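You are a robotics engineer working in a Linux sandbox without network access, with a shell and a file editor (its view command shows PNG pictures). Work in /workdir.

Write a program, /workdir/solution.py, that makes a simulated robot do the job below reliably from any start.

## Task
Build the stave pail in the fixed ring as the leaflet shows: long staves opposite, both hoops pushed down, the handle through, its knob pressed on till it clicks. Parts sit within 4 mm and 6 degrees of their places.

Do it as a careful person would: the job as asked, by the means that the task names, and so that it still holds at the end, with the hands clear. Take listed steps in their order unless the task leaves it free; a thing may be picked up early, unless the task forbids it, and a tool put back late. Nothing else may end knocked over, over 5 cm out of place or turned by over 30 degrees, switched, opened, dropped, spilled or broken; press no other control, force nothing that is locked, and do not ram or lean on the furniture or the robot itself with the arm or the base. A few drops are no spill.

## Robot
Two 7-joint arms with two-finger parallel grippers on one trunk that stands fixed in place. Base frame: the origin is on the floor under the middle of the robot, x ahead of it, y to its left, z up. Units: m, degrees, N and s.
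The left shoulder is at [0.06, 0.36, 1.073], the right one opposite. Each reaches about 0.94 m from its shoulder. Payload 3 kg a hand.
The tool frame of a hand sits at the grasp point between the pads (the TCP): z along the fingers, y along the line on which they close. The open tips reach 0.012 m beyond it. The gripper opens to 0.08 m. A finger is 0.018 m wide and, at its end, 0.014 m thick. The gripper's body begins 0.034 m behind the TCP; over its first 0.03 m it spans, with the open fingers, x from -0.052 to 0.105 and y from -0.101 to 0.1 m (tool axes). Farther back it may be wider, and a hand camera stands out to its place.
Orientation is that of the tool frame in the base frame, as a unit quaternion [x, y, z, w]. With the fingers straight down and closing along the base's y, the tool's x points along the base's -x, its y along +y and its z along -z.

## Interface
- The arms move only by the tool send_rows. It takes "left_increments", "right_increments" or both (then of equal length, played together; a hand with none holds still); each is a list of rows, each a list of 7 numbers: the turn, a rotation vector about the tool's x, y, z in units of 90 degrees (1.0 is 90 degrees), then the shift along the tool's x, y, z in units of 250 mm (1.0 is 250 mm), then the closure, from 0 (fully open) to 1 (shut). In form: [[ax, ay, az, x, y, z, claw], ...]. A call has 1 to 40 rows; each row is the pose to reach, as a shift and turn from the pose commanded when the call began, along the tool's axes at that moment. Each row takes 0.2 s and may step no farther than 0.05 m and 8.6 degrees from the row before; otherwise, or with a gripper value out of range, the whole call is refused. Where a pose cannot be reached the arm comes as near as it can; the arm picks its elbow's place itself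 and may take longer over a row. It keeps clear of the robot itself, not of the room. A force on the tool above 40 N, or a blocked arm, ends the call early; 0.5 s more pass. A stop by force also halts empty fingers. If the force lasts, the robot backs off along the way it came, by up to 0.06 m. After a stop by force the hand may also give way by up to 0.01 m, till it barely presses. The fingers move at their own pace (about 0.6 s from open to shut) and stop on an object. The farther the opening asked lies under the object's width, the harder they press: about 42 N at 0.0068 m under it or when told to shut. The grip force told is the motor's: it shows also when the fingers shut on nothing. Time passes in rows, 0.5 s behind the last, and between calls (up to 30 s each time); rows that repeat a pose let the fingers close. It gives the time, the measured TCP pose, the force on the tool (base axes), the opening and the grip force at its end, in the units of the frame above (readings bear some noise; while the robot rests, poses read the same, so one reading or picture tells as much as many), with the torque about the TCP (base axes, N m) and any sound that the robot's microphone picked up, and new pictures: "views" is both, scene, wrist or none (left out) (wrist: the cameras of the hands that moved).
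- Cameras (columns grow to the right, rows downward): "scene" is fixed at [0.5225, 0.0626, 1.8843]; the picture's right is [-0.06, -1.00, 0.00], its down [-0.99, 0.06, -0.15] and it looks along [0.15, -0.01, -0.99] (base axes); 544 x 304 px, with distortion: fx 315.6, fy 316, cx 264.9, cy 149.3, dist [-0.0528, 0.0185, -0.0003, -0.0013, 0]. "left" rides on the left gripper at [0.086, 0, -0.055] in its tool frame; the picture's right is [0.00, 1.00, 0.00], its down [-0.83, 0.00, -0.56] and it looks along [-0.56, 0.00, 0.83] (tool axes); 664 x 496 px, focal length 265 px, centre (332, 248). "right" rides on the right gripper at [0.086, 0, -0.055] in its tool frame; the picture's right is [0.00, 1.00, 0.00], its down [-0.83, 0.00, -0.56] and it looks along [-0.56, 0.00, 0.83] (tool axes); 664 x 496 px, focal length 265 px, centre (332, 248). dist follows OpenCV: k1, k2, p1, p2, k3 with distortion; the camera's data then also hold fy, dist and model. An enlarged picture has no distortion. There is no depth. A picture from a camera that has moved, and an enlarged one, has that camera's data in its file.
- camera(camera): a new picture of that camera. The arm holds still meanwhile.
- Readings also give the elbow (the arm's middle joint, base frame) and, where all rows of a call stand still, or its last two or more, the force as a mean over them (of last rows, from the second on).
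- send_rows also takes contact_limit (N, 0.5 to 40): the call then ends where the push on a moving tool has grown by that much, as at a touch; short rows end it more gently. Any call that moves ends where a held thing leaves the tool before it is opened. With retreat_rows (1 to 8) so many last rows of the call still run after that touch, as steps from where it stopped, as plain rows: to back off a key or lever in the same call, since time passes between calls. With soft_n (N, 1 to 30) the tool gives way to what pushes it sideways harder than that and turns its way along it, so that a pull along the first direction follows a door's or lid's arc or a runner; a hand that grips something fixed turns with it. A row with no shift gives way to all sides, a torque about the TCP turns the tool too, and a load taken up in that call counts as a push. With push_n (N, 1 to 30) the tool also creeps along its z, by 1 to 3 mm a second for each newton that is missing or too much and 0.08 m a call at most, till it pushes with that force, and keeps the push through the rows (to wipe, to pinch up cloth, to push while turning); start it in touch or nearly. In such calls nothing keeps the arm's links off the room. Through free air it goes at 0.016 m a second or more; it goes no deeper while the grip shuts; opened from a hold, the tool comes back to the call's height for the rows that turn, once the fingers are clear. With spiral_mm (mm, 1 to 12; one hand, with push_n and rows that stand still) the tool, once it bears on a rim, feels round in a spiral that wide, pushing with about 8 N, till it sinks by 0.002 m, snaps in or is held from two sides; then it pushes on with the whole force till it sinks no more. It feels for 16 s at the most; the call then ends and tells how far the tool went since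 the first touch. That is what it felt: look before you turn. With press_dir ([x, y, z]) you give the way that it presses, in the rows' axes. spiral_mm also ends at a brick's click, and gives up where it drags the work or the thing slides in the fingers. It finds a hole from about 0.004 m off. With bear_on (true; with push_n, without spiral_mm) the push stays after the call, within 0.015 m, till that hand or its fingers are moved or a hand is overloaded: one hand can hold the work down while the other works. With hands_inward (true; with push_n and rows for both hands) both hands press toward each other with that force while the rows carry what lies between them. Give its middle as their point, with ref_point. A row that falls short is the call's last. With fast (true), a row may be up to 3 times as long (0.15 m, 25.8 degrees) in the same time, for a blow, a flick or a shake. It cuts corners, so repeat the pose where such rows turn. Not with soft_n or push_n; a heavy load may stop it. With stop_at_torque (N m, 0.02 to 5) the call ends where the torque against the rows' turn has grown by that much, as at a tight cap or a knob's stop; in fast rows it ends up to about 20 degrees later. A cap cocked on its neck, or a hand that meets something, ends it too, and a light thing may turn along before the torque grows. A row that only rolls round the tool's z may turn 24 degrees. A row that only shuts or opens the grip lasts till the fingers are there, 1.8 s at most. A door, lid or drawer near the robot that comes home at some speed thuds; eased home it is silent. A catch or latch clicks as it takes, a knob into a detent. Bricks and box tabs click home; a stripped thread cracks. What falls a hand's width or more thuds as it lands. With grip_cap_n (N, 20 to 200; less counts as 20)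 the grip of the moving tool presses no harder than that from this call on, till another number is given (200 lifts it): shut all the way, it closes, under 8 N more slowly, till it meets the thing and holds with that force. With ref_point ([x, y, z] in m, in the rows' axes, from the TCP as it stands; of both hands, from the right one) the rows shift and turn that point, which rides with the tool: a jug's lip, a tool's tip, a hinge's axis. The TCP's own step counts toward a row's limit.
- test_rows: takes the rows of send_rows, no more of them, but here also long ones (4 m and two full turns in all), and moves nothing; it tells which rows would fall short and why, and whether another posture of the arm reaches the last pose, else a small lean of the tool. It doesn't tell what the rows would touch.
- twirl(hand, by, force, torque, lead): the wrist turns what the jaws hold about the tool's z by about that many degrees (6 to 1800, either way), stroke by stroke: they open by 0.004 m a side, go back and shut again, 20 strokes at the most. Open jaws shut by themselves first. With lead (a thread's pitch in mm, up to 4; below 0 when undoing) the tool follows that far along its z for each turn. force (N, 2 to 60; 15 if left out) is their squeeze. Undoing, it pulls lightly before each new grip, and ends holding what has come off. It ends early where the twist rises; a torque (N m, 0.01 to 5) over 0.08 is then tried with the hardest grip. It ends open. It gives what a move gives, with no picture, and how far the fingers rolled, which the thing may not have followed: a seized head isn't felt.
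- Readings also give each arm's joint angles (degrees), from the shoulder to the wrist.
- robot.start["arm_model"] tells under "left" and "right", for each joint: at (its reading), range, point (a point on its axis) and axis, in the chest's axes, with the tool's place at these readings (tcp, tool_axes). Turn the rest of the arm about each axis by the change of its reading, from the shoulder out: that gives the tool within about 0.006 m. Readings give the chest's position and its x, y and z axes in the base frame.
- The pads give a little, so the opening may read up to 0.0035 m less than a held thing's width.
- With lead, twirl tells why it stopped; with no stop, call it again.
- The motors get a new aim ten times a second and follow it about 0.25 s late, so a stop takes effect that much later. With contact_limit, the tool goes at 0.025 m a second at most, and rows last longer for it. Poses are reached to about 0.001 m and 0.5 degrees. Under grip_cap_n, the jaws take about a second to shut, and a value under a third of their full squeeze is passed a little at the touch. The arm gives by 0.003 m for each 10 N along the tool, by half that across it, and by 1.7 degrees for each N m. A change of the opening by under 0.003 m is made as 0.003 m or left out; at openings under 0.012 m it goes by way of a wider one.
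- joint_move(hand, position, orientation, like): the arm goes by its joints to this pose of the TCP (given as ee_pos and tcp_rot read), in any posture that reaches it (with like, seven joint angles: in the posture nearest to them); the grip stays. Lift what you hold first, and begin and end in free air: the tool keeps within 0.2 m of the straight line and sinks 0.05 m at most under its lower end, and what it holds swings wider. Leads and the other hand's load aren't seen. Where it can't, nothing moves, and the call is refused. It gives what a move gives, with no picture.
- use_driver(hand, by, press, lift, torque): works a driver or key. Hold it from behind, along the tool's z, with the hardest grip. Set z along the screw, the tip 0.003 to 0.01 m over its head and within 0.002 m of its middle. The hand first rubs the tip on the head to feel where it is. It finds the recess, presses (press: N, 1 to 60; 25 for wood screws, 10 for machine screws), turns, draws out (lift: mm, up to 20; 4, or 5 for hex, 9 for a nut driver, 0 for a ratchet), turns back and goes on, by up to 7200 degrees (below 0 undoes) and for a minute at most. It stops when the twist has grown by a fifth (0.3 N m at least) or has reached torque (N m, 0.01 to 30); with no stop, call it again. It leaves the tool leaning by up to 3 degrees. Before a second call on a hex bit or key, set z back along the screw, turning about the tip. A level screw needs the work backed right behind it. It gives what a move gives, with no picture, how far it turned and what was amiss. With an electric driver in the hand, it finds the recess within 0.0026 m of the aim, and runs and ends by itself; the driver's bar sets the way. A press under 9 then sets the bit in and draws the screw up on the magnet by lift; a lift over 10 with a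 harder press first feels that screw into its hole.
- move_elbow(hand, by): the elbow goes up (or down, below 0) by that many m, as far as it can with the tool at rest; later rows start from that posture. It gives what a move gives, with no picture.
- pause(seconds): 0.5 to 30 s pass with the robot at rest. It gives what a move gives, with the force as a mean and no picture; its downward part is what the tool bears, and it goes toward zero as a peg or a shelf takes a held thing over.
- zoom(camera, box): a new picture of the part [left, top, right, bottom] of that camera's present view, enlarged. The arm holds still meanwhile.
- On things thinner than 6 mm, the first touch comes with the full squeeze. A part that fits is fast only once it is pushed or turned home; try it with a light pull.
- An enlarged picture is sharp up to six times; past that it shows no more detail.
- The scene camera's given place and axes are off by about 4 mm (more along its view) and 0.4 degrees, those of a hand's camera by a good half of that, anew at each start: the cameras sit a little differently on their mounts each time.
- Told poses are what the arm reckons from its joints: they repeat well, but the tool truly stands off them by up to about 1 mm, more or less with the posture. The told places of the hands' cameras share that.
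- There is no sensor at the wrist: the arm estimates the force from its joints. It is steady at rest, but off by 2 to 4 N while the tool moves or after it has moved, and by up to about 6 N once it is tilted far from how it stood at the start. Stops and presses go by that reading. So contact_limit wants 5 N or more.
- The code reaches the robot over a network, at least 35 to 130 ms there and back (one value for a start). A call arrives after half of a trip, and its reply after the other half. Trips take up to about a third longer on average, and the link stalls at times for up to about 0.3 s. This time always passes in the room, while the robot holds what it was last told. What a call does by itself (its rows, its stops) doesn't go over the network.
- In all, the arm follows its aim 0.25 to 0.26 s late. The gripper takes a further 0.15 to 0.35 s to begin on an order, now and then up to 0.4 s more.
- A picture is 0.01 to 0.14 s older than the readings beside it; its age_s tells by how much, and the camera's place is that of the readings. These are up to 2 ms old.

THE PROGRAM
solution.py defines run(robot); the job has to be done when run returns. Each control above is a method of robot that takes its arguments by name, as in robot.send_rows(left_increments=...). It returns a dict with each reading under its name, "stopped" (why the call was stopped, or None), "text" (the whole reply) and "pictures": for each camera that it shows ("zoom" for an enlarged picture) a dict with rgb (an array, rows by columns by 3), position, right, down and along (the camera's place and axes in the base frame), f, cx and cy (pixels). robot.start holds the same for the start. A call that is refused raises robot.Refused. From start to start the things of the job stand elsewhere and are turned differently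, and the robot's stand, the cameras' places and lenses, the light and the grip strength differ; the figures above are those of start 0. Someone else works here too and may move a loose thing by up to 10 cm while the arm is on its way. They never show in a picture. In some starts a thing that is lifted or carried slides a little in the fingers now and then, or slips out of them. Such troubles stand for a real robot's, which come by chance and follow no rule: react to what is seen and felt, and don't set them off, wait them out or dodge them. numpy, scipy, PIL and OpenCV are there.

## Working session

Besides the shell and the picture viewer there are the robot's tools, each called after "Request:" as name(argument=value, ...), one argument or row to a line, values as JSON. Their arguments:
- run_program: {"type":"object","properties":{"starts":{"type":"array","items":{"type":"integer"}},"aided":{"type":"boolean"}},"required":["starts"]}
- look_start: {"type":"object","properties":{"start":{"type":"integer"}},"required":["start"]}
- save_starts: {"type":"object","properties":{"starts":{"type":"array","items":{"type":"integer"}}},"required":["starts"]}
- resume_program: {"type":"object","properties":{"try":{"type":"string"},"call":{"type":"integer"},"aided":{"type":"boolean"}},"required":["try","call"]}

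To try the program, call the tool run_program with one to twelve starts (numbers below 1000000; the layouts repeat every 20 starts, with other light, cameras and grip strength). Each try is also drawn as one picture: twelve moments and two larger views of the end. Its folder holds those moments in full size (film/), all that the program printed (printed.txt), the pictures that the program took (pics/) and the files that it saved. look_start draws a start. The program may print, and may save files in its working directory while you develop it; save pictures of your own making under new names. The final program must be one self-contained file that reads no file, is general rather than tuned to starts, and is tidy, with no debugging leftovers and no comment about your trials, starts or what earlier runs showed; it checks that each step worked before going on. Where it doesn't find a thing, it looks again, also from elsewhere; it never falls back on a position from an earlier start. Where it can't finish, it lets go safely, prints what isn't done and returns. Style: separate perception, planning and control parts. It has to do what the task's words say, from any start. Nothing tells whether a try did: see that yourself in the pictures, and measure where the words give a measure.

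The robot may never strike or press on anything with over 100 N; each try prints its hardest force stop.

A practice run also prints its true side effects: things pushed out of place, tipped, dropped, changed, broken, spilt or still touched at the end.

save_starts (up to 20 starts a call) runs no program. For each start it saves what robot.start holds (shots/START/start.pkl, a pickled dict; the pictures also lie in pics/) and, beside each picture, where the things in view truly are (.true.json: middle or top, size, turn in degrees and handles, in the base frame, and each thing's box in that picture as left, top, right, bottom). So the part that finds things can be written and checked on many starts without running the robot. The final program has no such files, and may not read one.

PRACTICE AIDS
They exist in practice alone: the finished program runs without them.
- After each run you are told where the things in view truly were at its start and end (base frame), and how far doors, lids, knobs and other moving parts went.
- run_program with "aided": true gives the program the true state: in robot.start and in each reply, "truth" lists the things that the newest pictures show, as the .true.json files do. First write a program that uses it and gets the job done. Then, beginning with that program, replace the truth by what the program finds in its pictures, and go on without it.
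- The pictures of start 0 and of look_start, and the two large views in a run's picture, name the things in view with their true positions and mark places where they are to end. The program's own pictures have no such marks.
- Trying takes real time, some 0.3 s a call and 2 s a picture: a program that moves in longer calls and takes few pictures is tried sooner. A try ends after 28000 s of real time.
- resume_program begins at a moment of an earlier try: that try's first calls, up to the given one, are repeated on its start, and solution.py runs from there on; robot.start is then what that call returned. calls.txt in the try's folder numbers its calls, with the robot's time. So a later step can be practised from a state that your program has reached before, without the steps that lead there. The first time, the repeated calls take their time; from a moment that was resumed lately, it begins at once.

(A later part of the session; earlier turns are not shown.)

```bash
cd /workdir; ls; ls dev dev/src; wc -l dev/src/*; ls runs | tail -10
```

```text
dbg.txt
dev
pics
runs
shots
solution.py
start0
dev:
b.sh
b2.py
b3.py
base.py
c1.py
chk.py
dbg.py
e1.py
e2.py
enumg.py
fake.py
geo.py
kin.py
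lib.py
m1.py
mk.sh
mont.py
opt.py
opt2.py
opt3.py
opt4.py
replay.py
src
src_024
t1.py
t2.py
t3.py
t4.py
t5.py
t6.py
t7.py
t8.py
t9.py

dev/src:
00_head.py
10_geometry.py
20_shapes.py
30_views.py
31_finding.py
40_routes.py
41_staves.py
42_loose.py
60_control.py
70_workshop.py
71_stavework.py
72_hoopwork.py
73_handlework.py
    21 dev/src/00_head.py
   113 dev/src/10_geometry.py
   240 dev/src/20_shapes.py
   199 dev/src/30_views.py
   273 dev/src/31_finding.py
   197 dev/src/40_routes.py
   166 dev/src/41_staves.py
   133 dev/src/42_loose.py
   150 dev/src/60_control.py
   235 dev/src/70_workshop.py
   220 dev/src/71_stavework.py
    90 dev/src/72_hoopwork.py
   176 dev/src/73_handlework.py
  2213 total
023_start3
023_start4
023_start5
023_start9
024_start1
025_start1
026_start1
027_start1
028_start1
029_start1
```

```bash
cd /workdir; cat dev/src/00_head* dev/src/10_geometry* dev/src/20_shapes*
```

```text
"""Builds the stave pail: ten staves, two hoops, the handle and its knob.

The file has five parts: geometry, the parts' shapes, perception, planning and control.
The job at its end strings them together. Lengths are in metres, forces in newtons,
and a pose is a 4 x 4 matrix.
"""
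import itertools
import math
from dataclasses import dataclass

import cv2
import numpy as np
from scipy.optimize import least_squares
from scipy.spatial import ConvexHull
from scipy.spatial.transform import Rotation


class Trouble(Exception):
    """A step did not work out; it may be tried again."""


# ======================================================================================
# Geometry
# ======================================================================================

X, Y, Z = np.eye(3)


def unit(vectors):
    vectors = np.asarray(vectors, float)
    return vectors / np.maximum(np.linalg.norm(vectors, axis=-1, keepdims=True), 1e-12)


def dot(first, second):
    return np.sum(first * second, axis=-1)


def rotation(vector):
    """The rotation matrix of a rotation vector in radians."""
    return cv2.Rodrigues(np.array(vector, float))[0]


def turn(axis, degrees):
    return rotation(unit(axis) * math.radians(degrees))


def frame(z, y):
    """Axes with the given z, and with their y as near to the given one as can be."""
    z = unit(z)
    y = unit(y - z * dot(y, z))
    return np.column_stack([np.cross(y, z), y, z])


def pose(position=(0, 0, 0), axes=np.eye(3)):
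    matrix = np.eye(4)
    matrix[:3, :3], matrix[:3, 3] = axes, position
    return matrix


def inverse(matrix):
    return pose(-matrix[:3, 3] @ matrix[:3, :3], matrix[:3, :3].T)


def outward(matrix, points):
    """Points given in a pose's own axes, as seen from outside."""
    return np.asarray(points) @ matrix[:3, :3].T + matrix[:3, 3]


def inward(matrix, points):
    """Outside points in a pose's own axes."""
    return (np.asarray(points) - matrix[:3, 3]) @ matrix[:3, :3]


def shifted(matrix, shift):
    return pose(matrix[:3, 3] + shift, matrix[:3, :3])


def backed(matrix, distance):
    """The pose drawn back along its own z."""
    return shifted(matrix, -distance * matrix[:3, 2])


def twisted(matrix, change, pivot=(0, 0, 0)):
    """The pose shifted by change[:3] and turned by change[3:] about a pivot, in its own axes."""
    axes = rotation(change[3:])
    return matrix @ pose(pivot - axes @ pivot + change[:3], axes)


def apart(first, second):
    """The distance and the angle in degrees between two poses."""
    cosine = (np.trace(first[:3, :3].T @ second[:3, :3]) - 1) / 2
    return (np.linalg.norm(first[:3, 3] - second[:3, 3]),
            math.degrees(math.acos(np.clip(cosine, -1, 1))))


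def angle(first, second):
    """The angle in degrees between two directions."""
    return np.degrees(np.arccos(np.clip(dot(unit(first), unit(second)), -1, 1)))


def azimuth(vector):
    return math.degrees(math.atan2(vector[1], vector[0]))


def wrapped(degrees, about=0.0, period=360.0):
    return (degrees - about + period / 2) % period - period / 2 + about


def line(start, goal, step, degrees=5.0):
    """Evenly spaced poses from just after start up to goal."""
    distance, swing = apart(start, goal)
    count = max(1, math.ceil(max(distance / step, swing / degrees)))
    vector = Rotation.from_matrix(start[:3, :3].T @ goal[:3, :3]).as_rotvec()
    return [pose(start[:3, 3] + share * (goal[:3, 3] - start[:3, 3]),
                 start[:3, :3] @ rotation(share * vector))
            for share in np.arange(1, count + 1) / count]


def grid(*axes):
    """All combinations of the given values, one to a row."""
    return np.stack(np.meshgrid(*axes, indexing="ij"), -1).reshape(-1, len(axes)).astype(float)


def span(reach, step):
    """Values from -reach to reach."""
    count = math.ceil(reach / step - 1e-9)
    return np.arange(-count, count + 1) * step


def chained(start, goals, step):
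    """Evenly spaced poses through one goal after another."""
    return [between for first, second in zip([start, *goals], goals) for between in line(first, second, step)]


# ======================================================================================
# Shapes of the parts and of the hand
# ======================================================================================

class Shape:
    """A solid made of convex pieces, each given by its corners.

    Its edges are sampled as `points` with their `tangents` and the `normals` of the two faces
    that meet there. Samples of one edge err together, so the longer it is, the less are their
    `votes`. `cloud` holds points all over the solid's edges, for measuring gaps.
    """

    def __init__(self, pieces, spacing=0.004):
        hulls = [ConvexHull(corners) for corners in pieces]
        faces = [np.unique(hull.equations.round(7), axis=0) for hull in hulls]
        self.planes = np.tile([0.0, 0.0, 0.0, -1.0], (len(faces), max(map(len, faces)), 1))
        for index, planes in enumerate(faces):
            self.planes[index, :len(planes)] = planes
        owners, points, tangents, normals, votes = map(np.array, zip(*(
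            (index, *sample) for index, hull in enumerate(hulls)
            for sample in self._edge_samples(hull, spacing))))
        depths = self._piece_distances(points)
        depths[np.arange(len(points)), owners] = 1.0
        bare = depths.min(axis=1) > 1e-4
        self.points, self.tangents, self.normals = points[bare], tangents[bare], normals[bare]
        self.votes = votes[bare]
        self.sharp = dot(self.normals[:, 0], self.normals[:, 1]) < math.cos(math.radians(30))
        cloud = np.concatenate([*pieces, points])
        self.cloud = cloud[np.unique(np.round(cloud / 0.004), axis=0, return_index=True)[1]]
        self.middle = (cloud.min(axis=0) + cloud.max(axis=0)) / 2
        self.radius = np.linalg.norm(cloud - self.middle, axis=1).max()

    @staticmethod
    def _edge_samples(hull, spacing):
        for facet, neighbours in enumerate(hull.neighbors):
            for corner, other in enumerate(neighbours):
                normals = hull.equations[[facet, other], :3]
                if other < facet or normals[0] @ normals[1] > 0.9995:
                    continue
                start, end = hull.points[np.delete(hull.simplices[facet], corner)]
                count = max(1, round(np.linalg.norm(end - start) / spacing))
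                for share in (np.arange(count) + 0.5) / count:
                    yield start + share * (end - start), unit(end - start), normals, 5 / (4 + count)

    def add_outline(self, points, normal):
        """Adds a closed line that shows on a face, such as the rim of a hole."""
        self.points = np.r_[self.points, points]
        self.tangents = np.r_[self.tangents, unit(np.roll(points, -1, axis=0) - np.roll(points, 1, axis=0))]
        self.normals = np.r_[self.normals, np.tile(normal, (len(points), 2, 1))]
        self.votes = np.r_[self.votes, np.full(len(points), 0.7)]
        self.sharp = np.r_[self.sharp, np.full(len(points), True)]

    def _plane_distances(self, points):
        flat = self.planes.reshape(-1, 4)
        return (points @ flat[:, :3].T + flat[:, 3]).reshape(len(points), *self.planes.shape[:2])

    def _piece_distances(self, points):
        return self._plane_distances(points).max(axis=2)

    def distance(self, points):
        """How far each point lies outside the solid at least; negative inside."""
        return self._piece_distances(points).min(axis=1)

    def hides(self, eye, points, growth=-2e-4):
        """Which points the solid, grown by so much, hides from the eye."""
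        here = self._plane_distances(points) - growth
        there = self._plane_distances(eye[None]) - growth
        crossing = here / np.where(here == there, 1e-12, here - there)
        enters = np.where(here > 0, np.where(there > 0, 2.0, crossing), 0.0).max(axis=2)
        leaves = np.where((here <= 0) & (there > 0), crossing, 1.0).min(axis=2)
        return (enters < leaves).any(axis=1)


@dataclass(eq=False)
class Body:
    """A shape at a pose."""
    shape: Shape
    pose: np.ndarray

    @property
    def middle(self):
        return outward(self.pose, self.shape.middle)

    @property
    def cloud(self):
        return outward(self.pose, self.shape.cloud)

    def distance(self, points):
        return self.shape.distance(inward(self.pose, points))


def all_but(bodies, *left_out):
    return [body for body in bodies if body not in left_out]


def revolved(profile, degrees):
    """The points of a (radius, height) profile, turned to each of the angles about z."""
    return np.array([[radius * math.cos(a), radius * math.sin(a), height]
                     for a in np.radians(degrees) for radius, height in profile])


def lathed(*profiles, sides=24):
    return Shape([revolved(profile, np.arange(sides) * 360 / sides) for profile in profiles], 0.003)


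def annulus(profile, sides=60):
    return Shape([revolved(profile, np.array([k, k + 1]) * 360 / sides) for k in range(sides)], 0.01)


# The pail's frame has its origin on the axis, under the bottom. A stave's own frame is that of
# the pail when the stave stands at azimuth 0, so its x points outward.
STAVE_COUNT = 10
STAVE_SPAN = 360 / STAVE_COUNT
TAPER = math.tan(math.radians(3))
STAVE_UP, STAVE_OUT = unit([-TAPER, 0, 1]), unit([1, 0, TAPER])
SHORT_HEIGHT, LONG_HEIGHT = 0.125, 0.19
HOLE_HEIGHT, HOLE_RADIUS = 0.165, 0.007
LEDGES = (0.028, 0.092)
BOTTOM_THICKNESS, BOTTOM_APOTHEM = 0.012, 0.075
RING_FOOT, RING_TOP, RING_RADIUS = -0.015, 0.016, 0.103
FOOT = np.array([0.079, 0.0, 0.008])
RACK_FLOOR, RACK_HEIGHT = 0.008, 0.031


def inner_radius(height):
    return 0.06965 - TAPER * height


def outer_radius(height, ledges=len(LEDGES)):
    """The radius of a stave's outer face, above so many of its ledges."""
    return 0.08425 - TAPER * height - 0.00215 * ledges


def stave_shape(crown):
    """A stave whose top is given as (height, share of the full width) levels."""
    def section(height, ledges, share=1.0, inner=None):
        inner = inner or inner_radius(height)
        half = (STAVE_SPAN / 2 - 0.2) * share
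        side = inner * math.tan(math.radians(half))
        return np.vstack([[[inner, -side, height], [inner, side, height]],
                          revolved([(outer_radius(height, ledges), height)],
                                   np.linspace(-half, half, 5))])

    tongue = [section(h, 0, 0.97, BOTTOM_APOTHEM + 0.0005) for h in (0, BOTTOM_THICKNESS)]
    lower = [section(h, 0) for h in (BOTTOM_THICKNESS, LEDGES[0])]
    middle = [section(h, 1) for h in LEDGES]
    upper = [section(LEDGES[1], 2)] + [section(h, 2, share) for h, share in crown]
    return Shape([np.vstack(piece) for piece in (tongue, lower, middle, upper)], 0.003)


def holed(stave):
    """The stave with the rims of the handle's hole on both its faces."""
    turns = np.radians(np.arange(0, 360, 18))
    ys, zs = HOLE_RADIUS * np.cos(turns), HOLE_HEIGHT + HOLE_RADIUS * np.sin(turns)
    stave.add_outline(np.column_stack([inner_radius(zs), ys, zs]), -STAVE_OUT)
    stave.add_outline(np.column_stack([np.sqrt(outer_radius(zs) ** 2 - ys ** 2), ys, zs]), STAVE_OUT)
    return stave


def hoop_shape(radius, height, ledge, wall=0.0022):
    """A hoop of this radius at the middle of its wall, with its origin at the lower rim."""
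    shape = annulus(list(itertools.product((radius - wall / 2, radius + wall / 2), (0, height))))
    shape.wall_radius, shape.height, shape.ledge = radius, height, ledge
    return shape


def hoop_seat(shape, pail):
    return pail @ pose(shape.ledge * Z)


SHORT_STAVE = stave_shape([(SHORT_HEIGHT, 1.0)])
LONG_STAVE = holed(stave_shape([(0.171, 1.0), (0.182, 0.9), (0.188, 0.63), (LONG_HEIGHT, 0.3)]))
BROAD_HOOP = hoop_shape(0.0824, 0.018, LEDGES[0])
NARROW_HOOP = hoop_shape(0.0769, 0.012, LEDGES[1])
RING = annulus([(0.0848, RING_FOOT), (RING_RADIUS, RING_FOOT), (RING_RADIUS, RING_TOP),
                (0.0867, RING_TOP), (0.0848, RING_TOP - 0.002)])
BOTTOM = Shape([revolved([(BOTTOM_APOTHEM / math.cos(math.radians(STAVE_SPAN / 2)), height)
                          for height in (0, BOTTOM_THICKNESS)],
                         np.arange(STAVE_COUNT) * STAVE_SPAN)])
RING_DISC = lathed([(RING_RADIUS, RING_FOOT), (RING_RADIUS, RING_TOP)])
RACK = Shape([grid((-0.123, 0.123), (-0.125, 0.125), (0, RACK_HEIGHT))])

# The handle's origin is at its tip, the knob's at the mouth of its hole; z is their axis.
ROD_RADIUS, ROD_LENGTH, HEAD_RADIUS, HANDLE_LENGTH = 0.006, 0.158, 0.011, 0.18
KNOB_HEIGHT, KNOB_DEPTH, REST_HEIGHT = 0.02, 0.012, 0.018
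HANDLE = lathed([(0.004, 0), (ROD_RADIUS, 0.004), (ROD_RADIUS, ROD_LENGTH)],
                [(0.008, ROD_LENGTH), (HEAD_RADIUS, ROD_LENGTH + 0.003),
                 (HEAD_RADIUS, ROD_LENGTH + 0.014), (0.0065, HANDLE_LENGTH)])
KNOB = lathed([(0.008, 0), (HEAD_RADIUS, 0.003), (HEAD_RADIUS, 0.013), (0.0065, KNOB_HEIGHT)])

# The hand in its tool frame, as (lowest corner, highest corner) boxes. A finger's boxes count y
# from its pad.
FULL_OPENING, FINGERTIP = 0.08, 0.012
PALM_BOXES = np.array([
    [(-0.019, -0.102, -0.11), (0.019, 0.102, -0.034)],
    [(-0.026, -0.07, -0.11), (0.026, 0.07, -0.055)],
    [(-0.032, -0.04, -0.11), (0.032, 0.04, -0.075)],
    [(-0.052, -0.019, -0.085), (-0.02, 0.019, -0.046)],
    [(0.072, -0.014, -0.086), (0.11, 0.014, -0.05)],
    [(0.02, -0.006, -0.1), (0.08, 0.006, -0.068)],
    [(-0.044, -0.044, -0.3), (0.044, 0.044, -0.1)]])
FINGER_BOXES = np.array([
    [(-0.009, 0, -0.008), (0.009, 0.014, FINGERTIP)],
    [(-0.0105, 0, -0.018), (0.0105, 0.02, -0.008)],
    [(-0.011, 0, -0.034), (0.011, 0.026, -0.018)]])


def finger_boxes(opening):
    boxes = FINGER_BOXES + Y * opening / 2
    return np.concatenate([boxes, np.sort(boxes * [1, -1, 1], axis=1)])


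def hand_boxes(opening):
    return np.concatenate([PALM_BOXES, finger_boxes(opening)])


def hand_distance(tool, opening, points):
    """How far each point is from the hand; negative inside."""
    boxes = hand_boxes(opening)
    beyond = (np.abs(inward(tool, points)[:, None] - boxes.mean(axis=1))
              - (boxes[:, 1] - boxes[:, 0]) / 2)
    return (np.linalg.norm(np.maximum(beyond, 0), axis=2)
            + np.minimum(beyond.max(axis=2), 0)).min(axis=1)


def hand_cloud(opening, spacing=0.014):
    """Points on the hand's surface, in the tool frame."""
    clouds = []
    for low, high in hand_boxes(opening):
        points = grid(*(np.linspace(a, b, math.ceil((b - a) / spacing) + 1)
                        for a, b in zip(low, high)))
        clouds.append(points[(np.isclose(points, low) | np.isclose(points, high)).any(axis=1)])
    cloud = np.concatenate(clouds)
    return cloud[hand_distance(np.eye(4), opening, cloud) > -1e-4]


def finger_shape(opening):
    return Shape([grid(*box.T) for box in finger_boxes(opening)], 1.0)
```

```bash
cd /workdir; cat dev/src/60_control* dev/src/70_workshop*
```

```text
# ======================================================================================
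# Control: one arm with its gripper and camera
# ======================================================================================

class Slipped(Trouble):
    """The held thing has left the fingers."""


class Arm:
    """Drives one arm. `load` is the body that it holds, posed in the tool frame, and `source` is
    the tool's pose when it took that body.

    `bias` and `correction` make up for the errors in the told poses of the arm and its camera.
    """

    def __init__(self, robot, name):
        self.robot, self.name = robot, name
        start = robot.start
        chest = pose(start["chest position"], np.array(start["chest axes"]).T)
        self.kinematics = Kinematics(start["arm_model"][name], chest)
        picture = start["pictures"][name]
        self.mount = inverse(self.kinematics.first_tool) @ camera_pose(picture)
        self.focal, self.centre = picture["f"], np.array([picture["cx"], picture["cy"]])
        self.picture_size = np.array(picture["rgb"].shape[1::-1])
        self.bias, self.correction = np.zeros(3), np.eye(4)
        self.load = self.source = None
        self.opening = FULL_OPENING
        self.read(start)

    def read(self, reply):
        name = self.name
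        self.tool = pose(reply[f"{name}_ee_pos"] + self.bias,
                         Rotation.from_quat(reply[f"{name}_tcp_rot"]).as_matrix())
        self.width = reply[f"{name}_gripper_width"]
        self.joints = np.array(reply[f"{name}_joint angles"])

    @property
    def twist(self):
        return self.kinematics.twist_at(self.joints[6])

    @property
    def camera(self):
        return self.tool @ self.mount @ self.correction

    def cloud(self):
        """Points on the hand and on its load, in the tool frame."""
        hand = hand_cloud(max(self.opening, self.width))
        return np.concatenate([hand, self.load.cloud]) if self.load else hand

    def held(self):
        return Body(self.load.shape, self.tool @ self.load.pose)

    def holding(self, load_pose):
        """The tool pose that brings the load to a pose."""
        return load_pose @ inverse(self.load.pose)

    def rows(self, poses):
        steps = [inverse(self.tool) @ goal for goal in poses]
        return [[*(Rotation.from_matrix(step[:3, :3]).as_rotvec() / (math.pi / 2)).tolist(),
                 *(step[:3, 3] / 0.25).tolist(), float(1 - self.opening / FULL_OPENING)]
                for step in steps]

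    def _send(self, poses, **options):
        reply = self.robot.send_rows(**{f"{self.name}_increments": self.rows(poses)}, **options)
        self.read(reply)
        if "left the tool" in (reply["stopped"] or ""):
            self.load = None
            raise Slipped("it slipped out of the fingers")
        if "out of reach" in reply["text"] and apart(self.tool, poses[-1])[0] > 0.003:
            raise Trouble(f"the {self.name} arm fell short")
        return reply

    def _calls(self, poses):
        """Cuts a way into calls, each of which begins where the tool then stands."""
        while poses:
            distance, swing = apart(self.tool, poses[0])
            if distance > 0.048 or swing > 8.4:
                poses = line(self.tool, poses[0], 0.04) + poses[1:]
            count = next((k for k, goal in enumerate(poses) if k == 40 or apart(self.tool, goal)[1] > 150),
                         len(poses))
            yield poses[:count]
            poses = poses[count:]

    def follow(self, poses, opening=None):
        """Goes through the poses, where nothing should be met."""
        if opening is not None:
            self.opening = opening
        for part in self._calls(list(poses)):
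            stop = self._send(part)["stopped"]
            if stop:
                raise Trouble(f"the {self.name} arm was stopped: {stop}")

    def feel(self, poses, limit=7.0):
        """Goes through the poses till something is touched, and tells whether it was."""
        return any(self._send(part, contact_limit=limit)["stopped"] for part in self._calls(list(poses)))

    def move(self, goal, step=0.015, opening=None):
        self.follow(line(self.tool, goal, step), opening)

    def settle(self, goal):
        """Takes out what is left of the error after a longer move."""
        for _ in range(3):
            distance, swing = apart(self.tool, goal)
            if distance < 0.0003 and swing < 0.2:
                return
            self.follow(line(self.tool, goal, 0.015) + [goal])

    def grip(self, opening):
        """Works the fingers with the tool at rest."""
        self.follow([self.tool] * 3, opening)

    def look(self, around=None):
        """A view from the hand's camera; enlarged, if there are points that it should frame."""
        if around is None:
            picture = self.robot.camera(camera=self.name)["pictures"][self.name]
        else:
            points = inward(self.camera, around)
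            pixels = self.centre + self.focal * points[:, :2] / np.maximum(points[:, 2:], 0.02)
            low, high = pixels.min(axis=0), pixels.max(axis=0)
            share = np.clip(np.max((high - low + 16) / self.picture_size), 1 / 6, 1)
            size = share * self.picture_size
            corner = np.clip((low + high - size) / 2, 0, self.picture_size - size)
            box = np.rint(np.r_[corner, corner + size]).astype(int).tolist()
            picture = self.robot.zoom(camera=self.name, box=box)["pictures"]["zoom"]
        camera = shifted(camera_pose(picture), self.bias) @ self.correction
        return View(picture, camera, Body(finger_shape(self.width), self.tool))

    def calibrate(self, bias, correction):
        self.tool = shifted(self.tool, bias - self.bias)
        self.kinematics.shoulder = self.kinematics.shoulder + bias - self.bias
        self.bias, self.correction = bias, correction

    def relax(self):
        """Brings an elbow that has wandered back up; the tool has to be in free air."""
        if abs(self.joints[2]) > 15:
            upright = self.joints * [0.5, 1, 0, 1, 0, 1, 1]
            self.read(self.robot.joint_move(
                hand=self.name, position=(self.tool[:3, 3] - self.bias).tolist(), like=upright.tolist(),
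                orientation=Rotation.from_matrix(self.tool[:3, :3]).as_quat().tolist()))


def shift_together(robot, shifts):
    """Shifts both hands at once, each by its own small vector, and returns the robot's reply."""
    reply = robot.send_rows(**{f"{arm.name}_increments": arm.rows([shifted(arm.tool, shift)] * 2)
                               for arm, shift in shifts.items()})
    for arm in shifts:
        arm.read(reply)
    return reply


# ======================================================================================
# The job: what is known of the table, and moves over it
# ======================================================================================

ATTEMPTS = 6
PARKING = np.array([0.5, 0.45, 1.05])


class Workshop:
    """The two arms, and what has been seen of the table."""

    def __init__(self, robot):
        self.robot = robot
        self.left, self.right = self.arms = Arm(robot, "left"), Arm(robot, "right")
        self.floor = min(arm.tool[2, 3] for arm in self.arms) - 0.04
        self.tint = self.pail = self.rack = None
        self.base, self.racked, self.seated, self.fitted = [], [], [], []
        self.keep_out = np.zeros((0, 3))

    @property
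    def table_height(self):
        return self.pail[2, 3] + RING_FOOT

    def bodies(self, *left_out):
        rack = [self.rack] if self.rack else []
        return all_but(self.base + rack + self.racked + self.seated + self.fitted, *left_out)

    def other(self, arm):
        return self.left if arm is self.right else self.right

    def obstacles(self, arm):
        """Points on all that the hand has to keep off."""
        other = self.other(arm)
        return np.concatenate([self.keep_out, outward(other.tool, other.cloud()),
                               *(body.cloud for body in self.bodies())])

    def router(self, arm):
        clouds = [self.obstacles(arm)]
        if self.pail is not None:
            behind = grid(np.arange(0, 0.3, 0.008), span(0.9, 0.008), [0])
            clouds.append(self.pail[:3, 3] + 0.2 * X + behind + 2 * behind[:, :1] * Z)
        return Router(arm.kinematics, Relief(self.floor, np.concatenate(clouds)), arm.cloud())

    def travel(self, arm, goal, opening=None):
        """Takes the hand through free air to the goal."""
        if opening is not None and opening < arm.opening:
            arm.grip(opening)
        arm.opening = arm.opening if opening is None else opening
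        self.get_clear(arm)
        arm.follow(self.router(arm).route(arm.tool, arm.twist, goal))
        arm.settle(goal)

    def get_clear(self, arm):
        """Draws a hand that stands among things up and back till it is in free air."""
        router = self.router(arm)
        if router.relief.clears(shifted(arm.tool, 0.003 * Z), router.cloud):
            return
        ways = [Z] if arm.load else [-arm.tool[:3, 2], unit(Z - arm.tool[:3, 2]), Z]
        for distance, way in itertools.product(np.arange(0.01, 0.2, 0.01), ways):
            goal = shifted(arm.tool, distance * way)
            if router.relief.clears(goal, router.cloud) and arm.kinematics.spare(goal) > 0:
                arm.move(goal)
                return

    def hover_over(self, arm, goal, opening, way=None, least=0.035):
        """The nearest pose in free air from which the goal is reached in a straight line."""
        way = -goal[:3, 2] if way is None else way
        router = self.router(arm)
        for distance in np.arange(least, 0.2, 0.005):
            hover = shifted(goal, distance * way)
            if router.relief.clears(shifted(hover, -0.002 * Z), hand_cloud(opening)):
                return hover
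        raise Trouble("there is no room for the hand")

    def park(self, arm):
        goal = pose(PARKING * [1, np.sign(arm.kinematics.shoulder[1]), 1], DOWN)
        if apart(arm.tool, goal)[0] > 0.01:
            self.travel(arm, goal)
            arm.relax()

    def view(self, arm, target, direction, distance, twist=None, around=None):
        """Looks at the target from as near to the wished viewpoint as the arm gets."""
        self.get_clear(arm)
        if not arm.load:
            arm.opening = FULL_OPENING
        twist = arm.twist if twist is None else twist
        self.travel(arm, self.router(arm).viewpoint(arm.mount, target, direction, distance, twist))
        return arm.look(around)

    def views_of(self, arm, target, distance, leans, around=None):
        """Views from above, one after another for as long as they are wanted.

        Each leans so far toward the arm's shoulder and so far to the side.
        """
        home = unit((arm.kinematics.shoulder - target) * [1, 1, 0])
        for toward, aside in leans:
            yield self.view(arm, target, Z + toward * home + aside * np.cross(Z, home), distance, 0, around)

    def wide_views(self, arm, target):
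        return self.views_of(arm, target, 0.42, ((0.1, 0), (0.7, 0), (0.4, 0.4), (0.4, -0.4)))

    # ---------------------------------------------------------------- getting to know the table

    def survey(self):
        self.find_pail()
        self.floor = self.table_height + RACK_HEIGHT + 0.01
        self.keep_out = outward(self.rack.pose, grid(span(0.135, 0.01), span(0.135, 0.01), [0.21]))
        for arm in self.arms:
            self.calibrate(arm)
        self.find_staves()
        self.floor, self.keep_out = self.table_height + RACK_HEIGHT, np.zeros((0, 3))

    def find_pail(self):
        self.park(self.right)
        middle = np.r_[WORK_AREA.mean(axis=0), TABLE_HEIGHTS.mean()]
        for view in self.wide_views(self.left, middle):
            self.tint = measure_table_tint(view)
            pail = find_pail(view, self.tint)
            if pail is not None:
                self.set_pail(pail)
                rack = find_rack(view, self.tint, self.table_height)
                if rack:
                    self.rack = rack
                    return
        raise Trouble("the ring and the rack were not found")

    def set_pail(self, pail):
        self.pail = pail
        self.base = [Body(RING, pail), Body(BOTTOM, pail)]

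    def calibrate(self, arm):
        """Measures the errors of the arm and its camera, by looking at the bottom from all round."""
        self.park(self.other(arm))
        target = outward(self.pail, BOTTOM_THICKNESS * Z)
        home = unit((arm.kinematics.shoulder - target) * [1, 1, 0])
        way = np.sign(arm.kinematics.twist_range.mean())
        side = way * np.cross(Z, home)
        views = [self.view(arm, target, Z + lean, distance, way * twist, self.base[0].cloud)
                 for lean, distance, twist in (
                     (home, 0.4, 0), (0.3 * home - 0.4 * side, 0.25, -85), (0.1 * home, 0.19, 0),
                     (0.8 * home, 0.2, 0), (0.3 * home + 0.4 * side, 0.25, 85), (0.2 * home, 0.33, 170))]
        pail, correction = calibrate(views, self.pail)
        if arm is self.left:
            self.set_pail(upright_pail(pail))
        arm.calibrate(self.pail[:3, 3] - pail[:3, 3], correction)

    def find_staves(self):
        arm, views = self.right, []
        target = self.rack.middle + 0.11 * Z
        frame_points = np.concatenate([self.keep_out, self.rack.cloud])
        for lean, twist in ((0 * X, 150), (0.3 * Y, 60), (0 * X, -20), (-0.5 * X, 0), (-0.4 * Y, 70)):
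            views.append(self.view(arm, target, Z + lean, 0.28, twist, frame_points))
            rack = find_rack(views[-1], self.tint, self.table_height) if len(views) >= 3 else None
            if rack:
                try:
                    self.rack, self.racked = rack, find_racked_staves(views, rack)
                    return
                except Trouble as trouble:
                    print(f"{trouble}; looking again")
        raise Trouble("the staves were not found")

    def locate(self, arm, shape):
        """Finds a loose part on the table, and makes sure of it from nearby. Returns the last view too."""
        variants = resting_poses(shape, self.table_height)
        target = self.pail[:3, 3] + 0.2 * unit(arm.kinematics.shoulder * Y) - 0.1 * X
        for wide in self.wide_views(arm, target):
            for rough in footprints(wide, self.tint, variants, 3, self.bodies()):
                around = rough.middle + 1.2 * (rough.cloud - rough.middle) + 0.04 * unit(rough.cloud - rough.middle)
                views = list(self.views_of(arm, rough.middle, 0.16 + shape.radius, ((0.7, 0), (0.1, 0)), around))
                body = refind_resting(views, variants, rough.middle, 0.01, self.bodies())
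                if body:
                    return body, views[-1]
        raise Trouble("it is nowhere to be seen")

    # ---------------------------------------------------------------- holding things

    def fetch(self, arm, shape, grips_on, goals, opening, widths):
        """Picks a loose part off the table, again and again if it has been moved or slips away."""
        for _ in range(ATTEMPTS):
            body, view = self.locate(arm, shape)
            grip = plan_transfer(arm.kinematics, body, grips_on(body), goals, opening,
                                 self.obstacles(arm), clutter(view, self.tint))
            try:
                self.travel(arm, self.hover_over(arm, body.pose @ grip, opening, Z, 0.05), opening)
                body = refind_resting([arm.look(body.cloud)], [body], body.middle, 0.006, self.bodies())
                if not body:
                    raise Trouble("it is no longer where it lay")
                self.close_in(arm, body.pose @ grip, Z)
                self.take(arm, body, widths)
                return
            except Trouble as trouble:
                print(f"Picking up a part: {trouble}")
                self.put_back(arm, opening)
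        raise Trouble("it could not be picked up")

    def choose_goal(self, arm, goals, opening):
        """The row of poses, among the goals for the load, that the arm manages best."""
        goal = plan_goal(arm.kinematics, arm.tool, inverse(arm.load.pose), goals, opening, self.obstacles(arm))
        if goal.pose is None:
            raise Trouble("as it is held, its place is out of reach")
        return goal.pose

    @staticmethod
    def close_in(arm, goal, way):
        """Brings the open fingers round a thing, coming from that way."""
        arm.move(shifted(goal, 0.025 * way))
        if arm.feel(line(arm.tool, goal, 0.005), 9):
            raise Trouble("the fingers met something")

    def take(self, arm, body, widths):
        """Shuts the fingers on the body, lifts it and sees how it lies in the hand."""
        arm.grip(0.0)
        if not widths[0] < arm.width < widths[1]:
            raise Trouble("the fingers did not close on it")
        arm.load, arm.source = Body(body.shape, inverse(arm.tool) @ body.pose), arm.tool
        arm.move(shifted(arm.tool, 0.06 * Z), 0.012)
        if arm.width < widths[0]:
            arm.load = None
            raise Slipped("it slipped out of the fingers")
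        self.check_load(arm)

    def check_load(self, arm):
        """Sees how the load lies in the hand by now, if it shows."""
        view = arm.look(arm.held().cloud)
        arm.load = refind_held([view], arm.tool, arm.load, self.bodies()) or arm.load

    def put_back(self, arm, opening):
        """Sets a load down where it was taken, and opens the fingers."""
        if arm.load:
            self.travel(arm, shifted(arm.source, 0.06 * Z))
            arm.feel(line(arm.tool, shifted(arm.source, 0.001 * Z), 0.005))
        arm.grip(opening)
        arm.load = None
```

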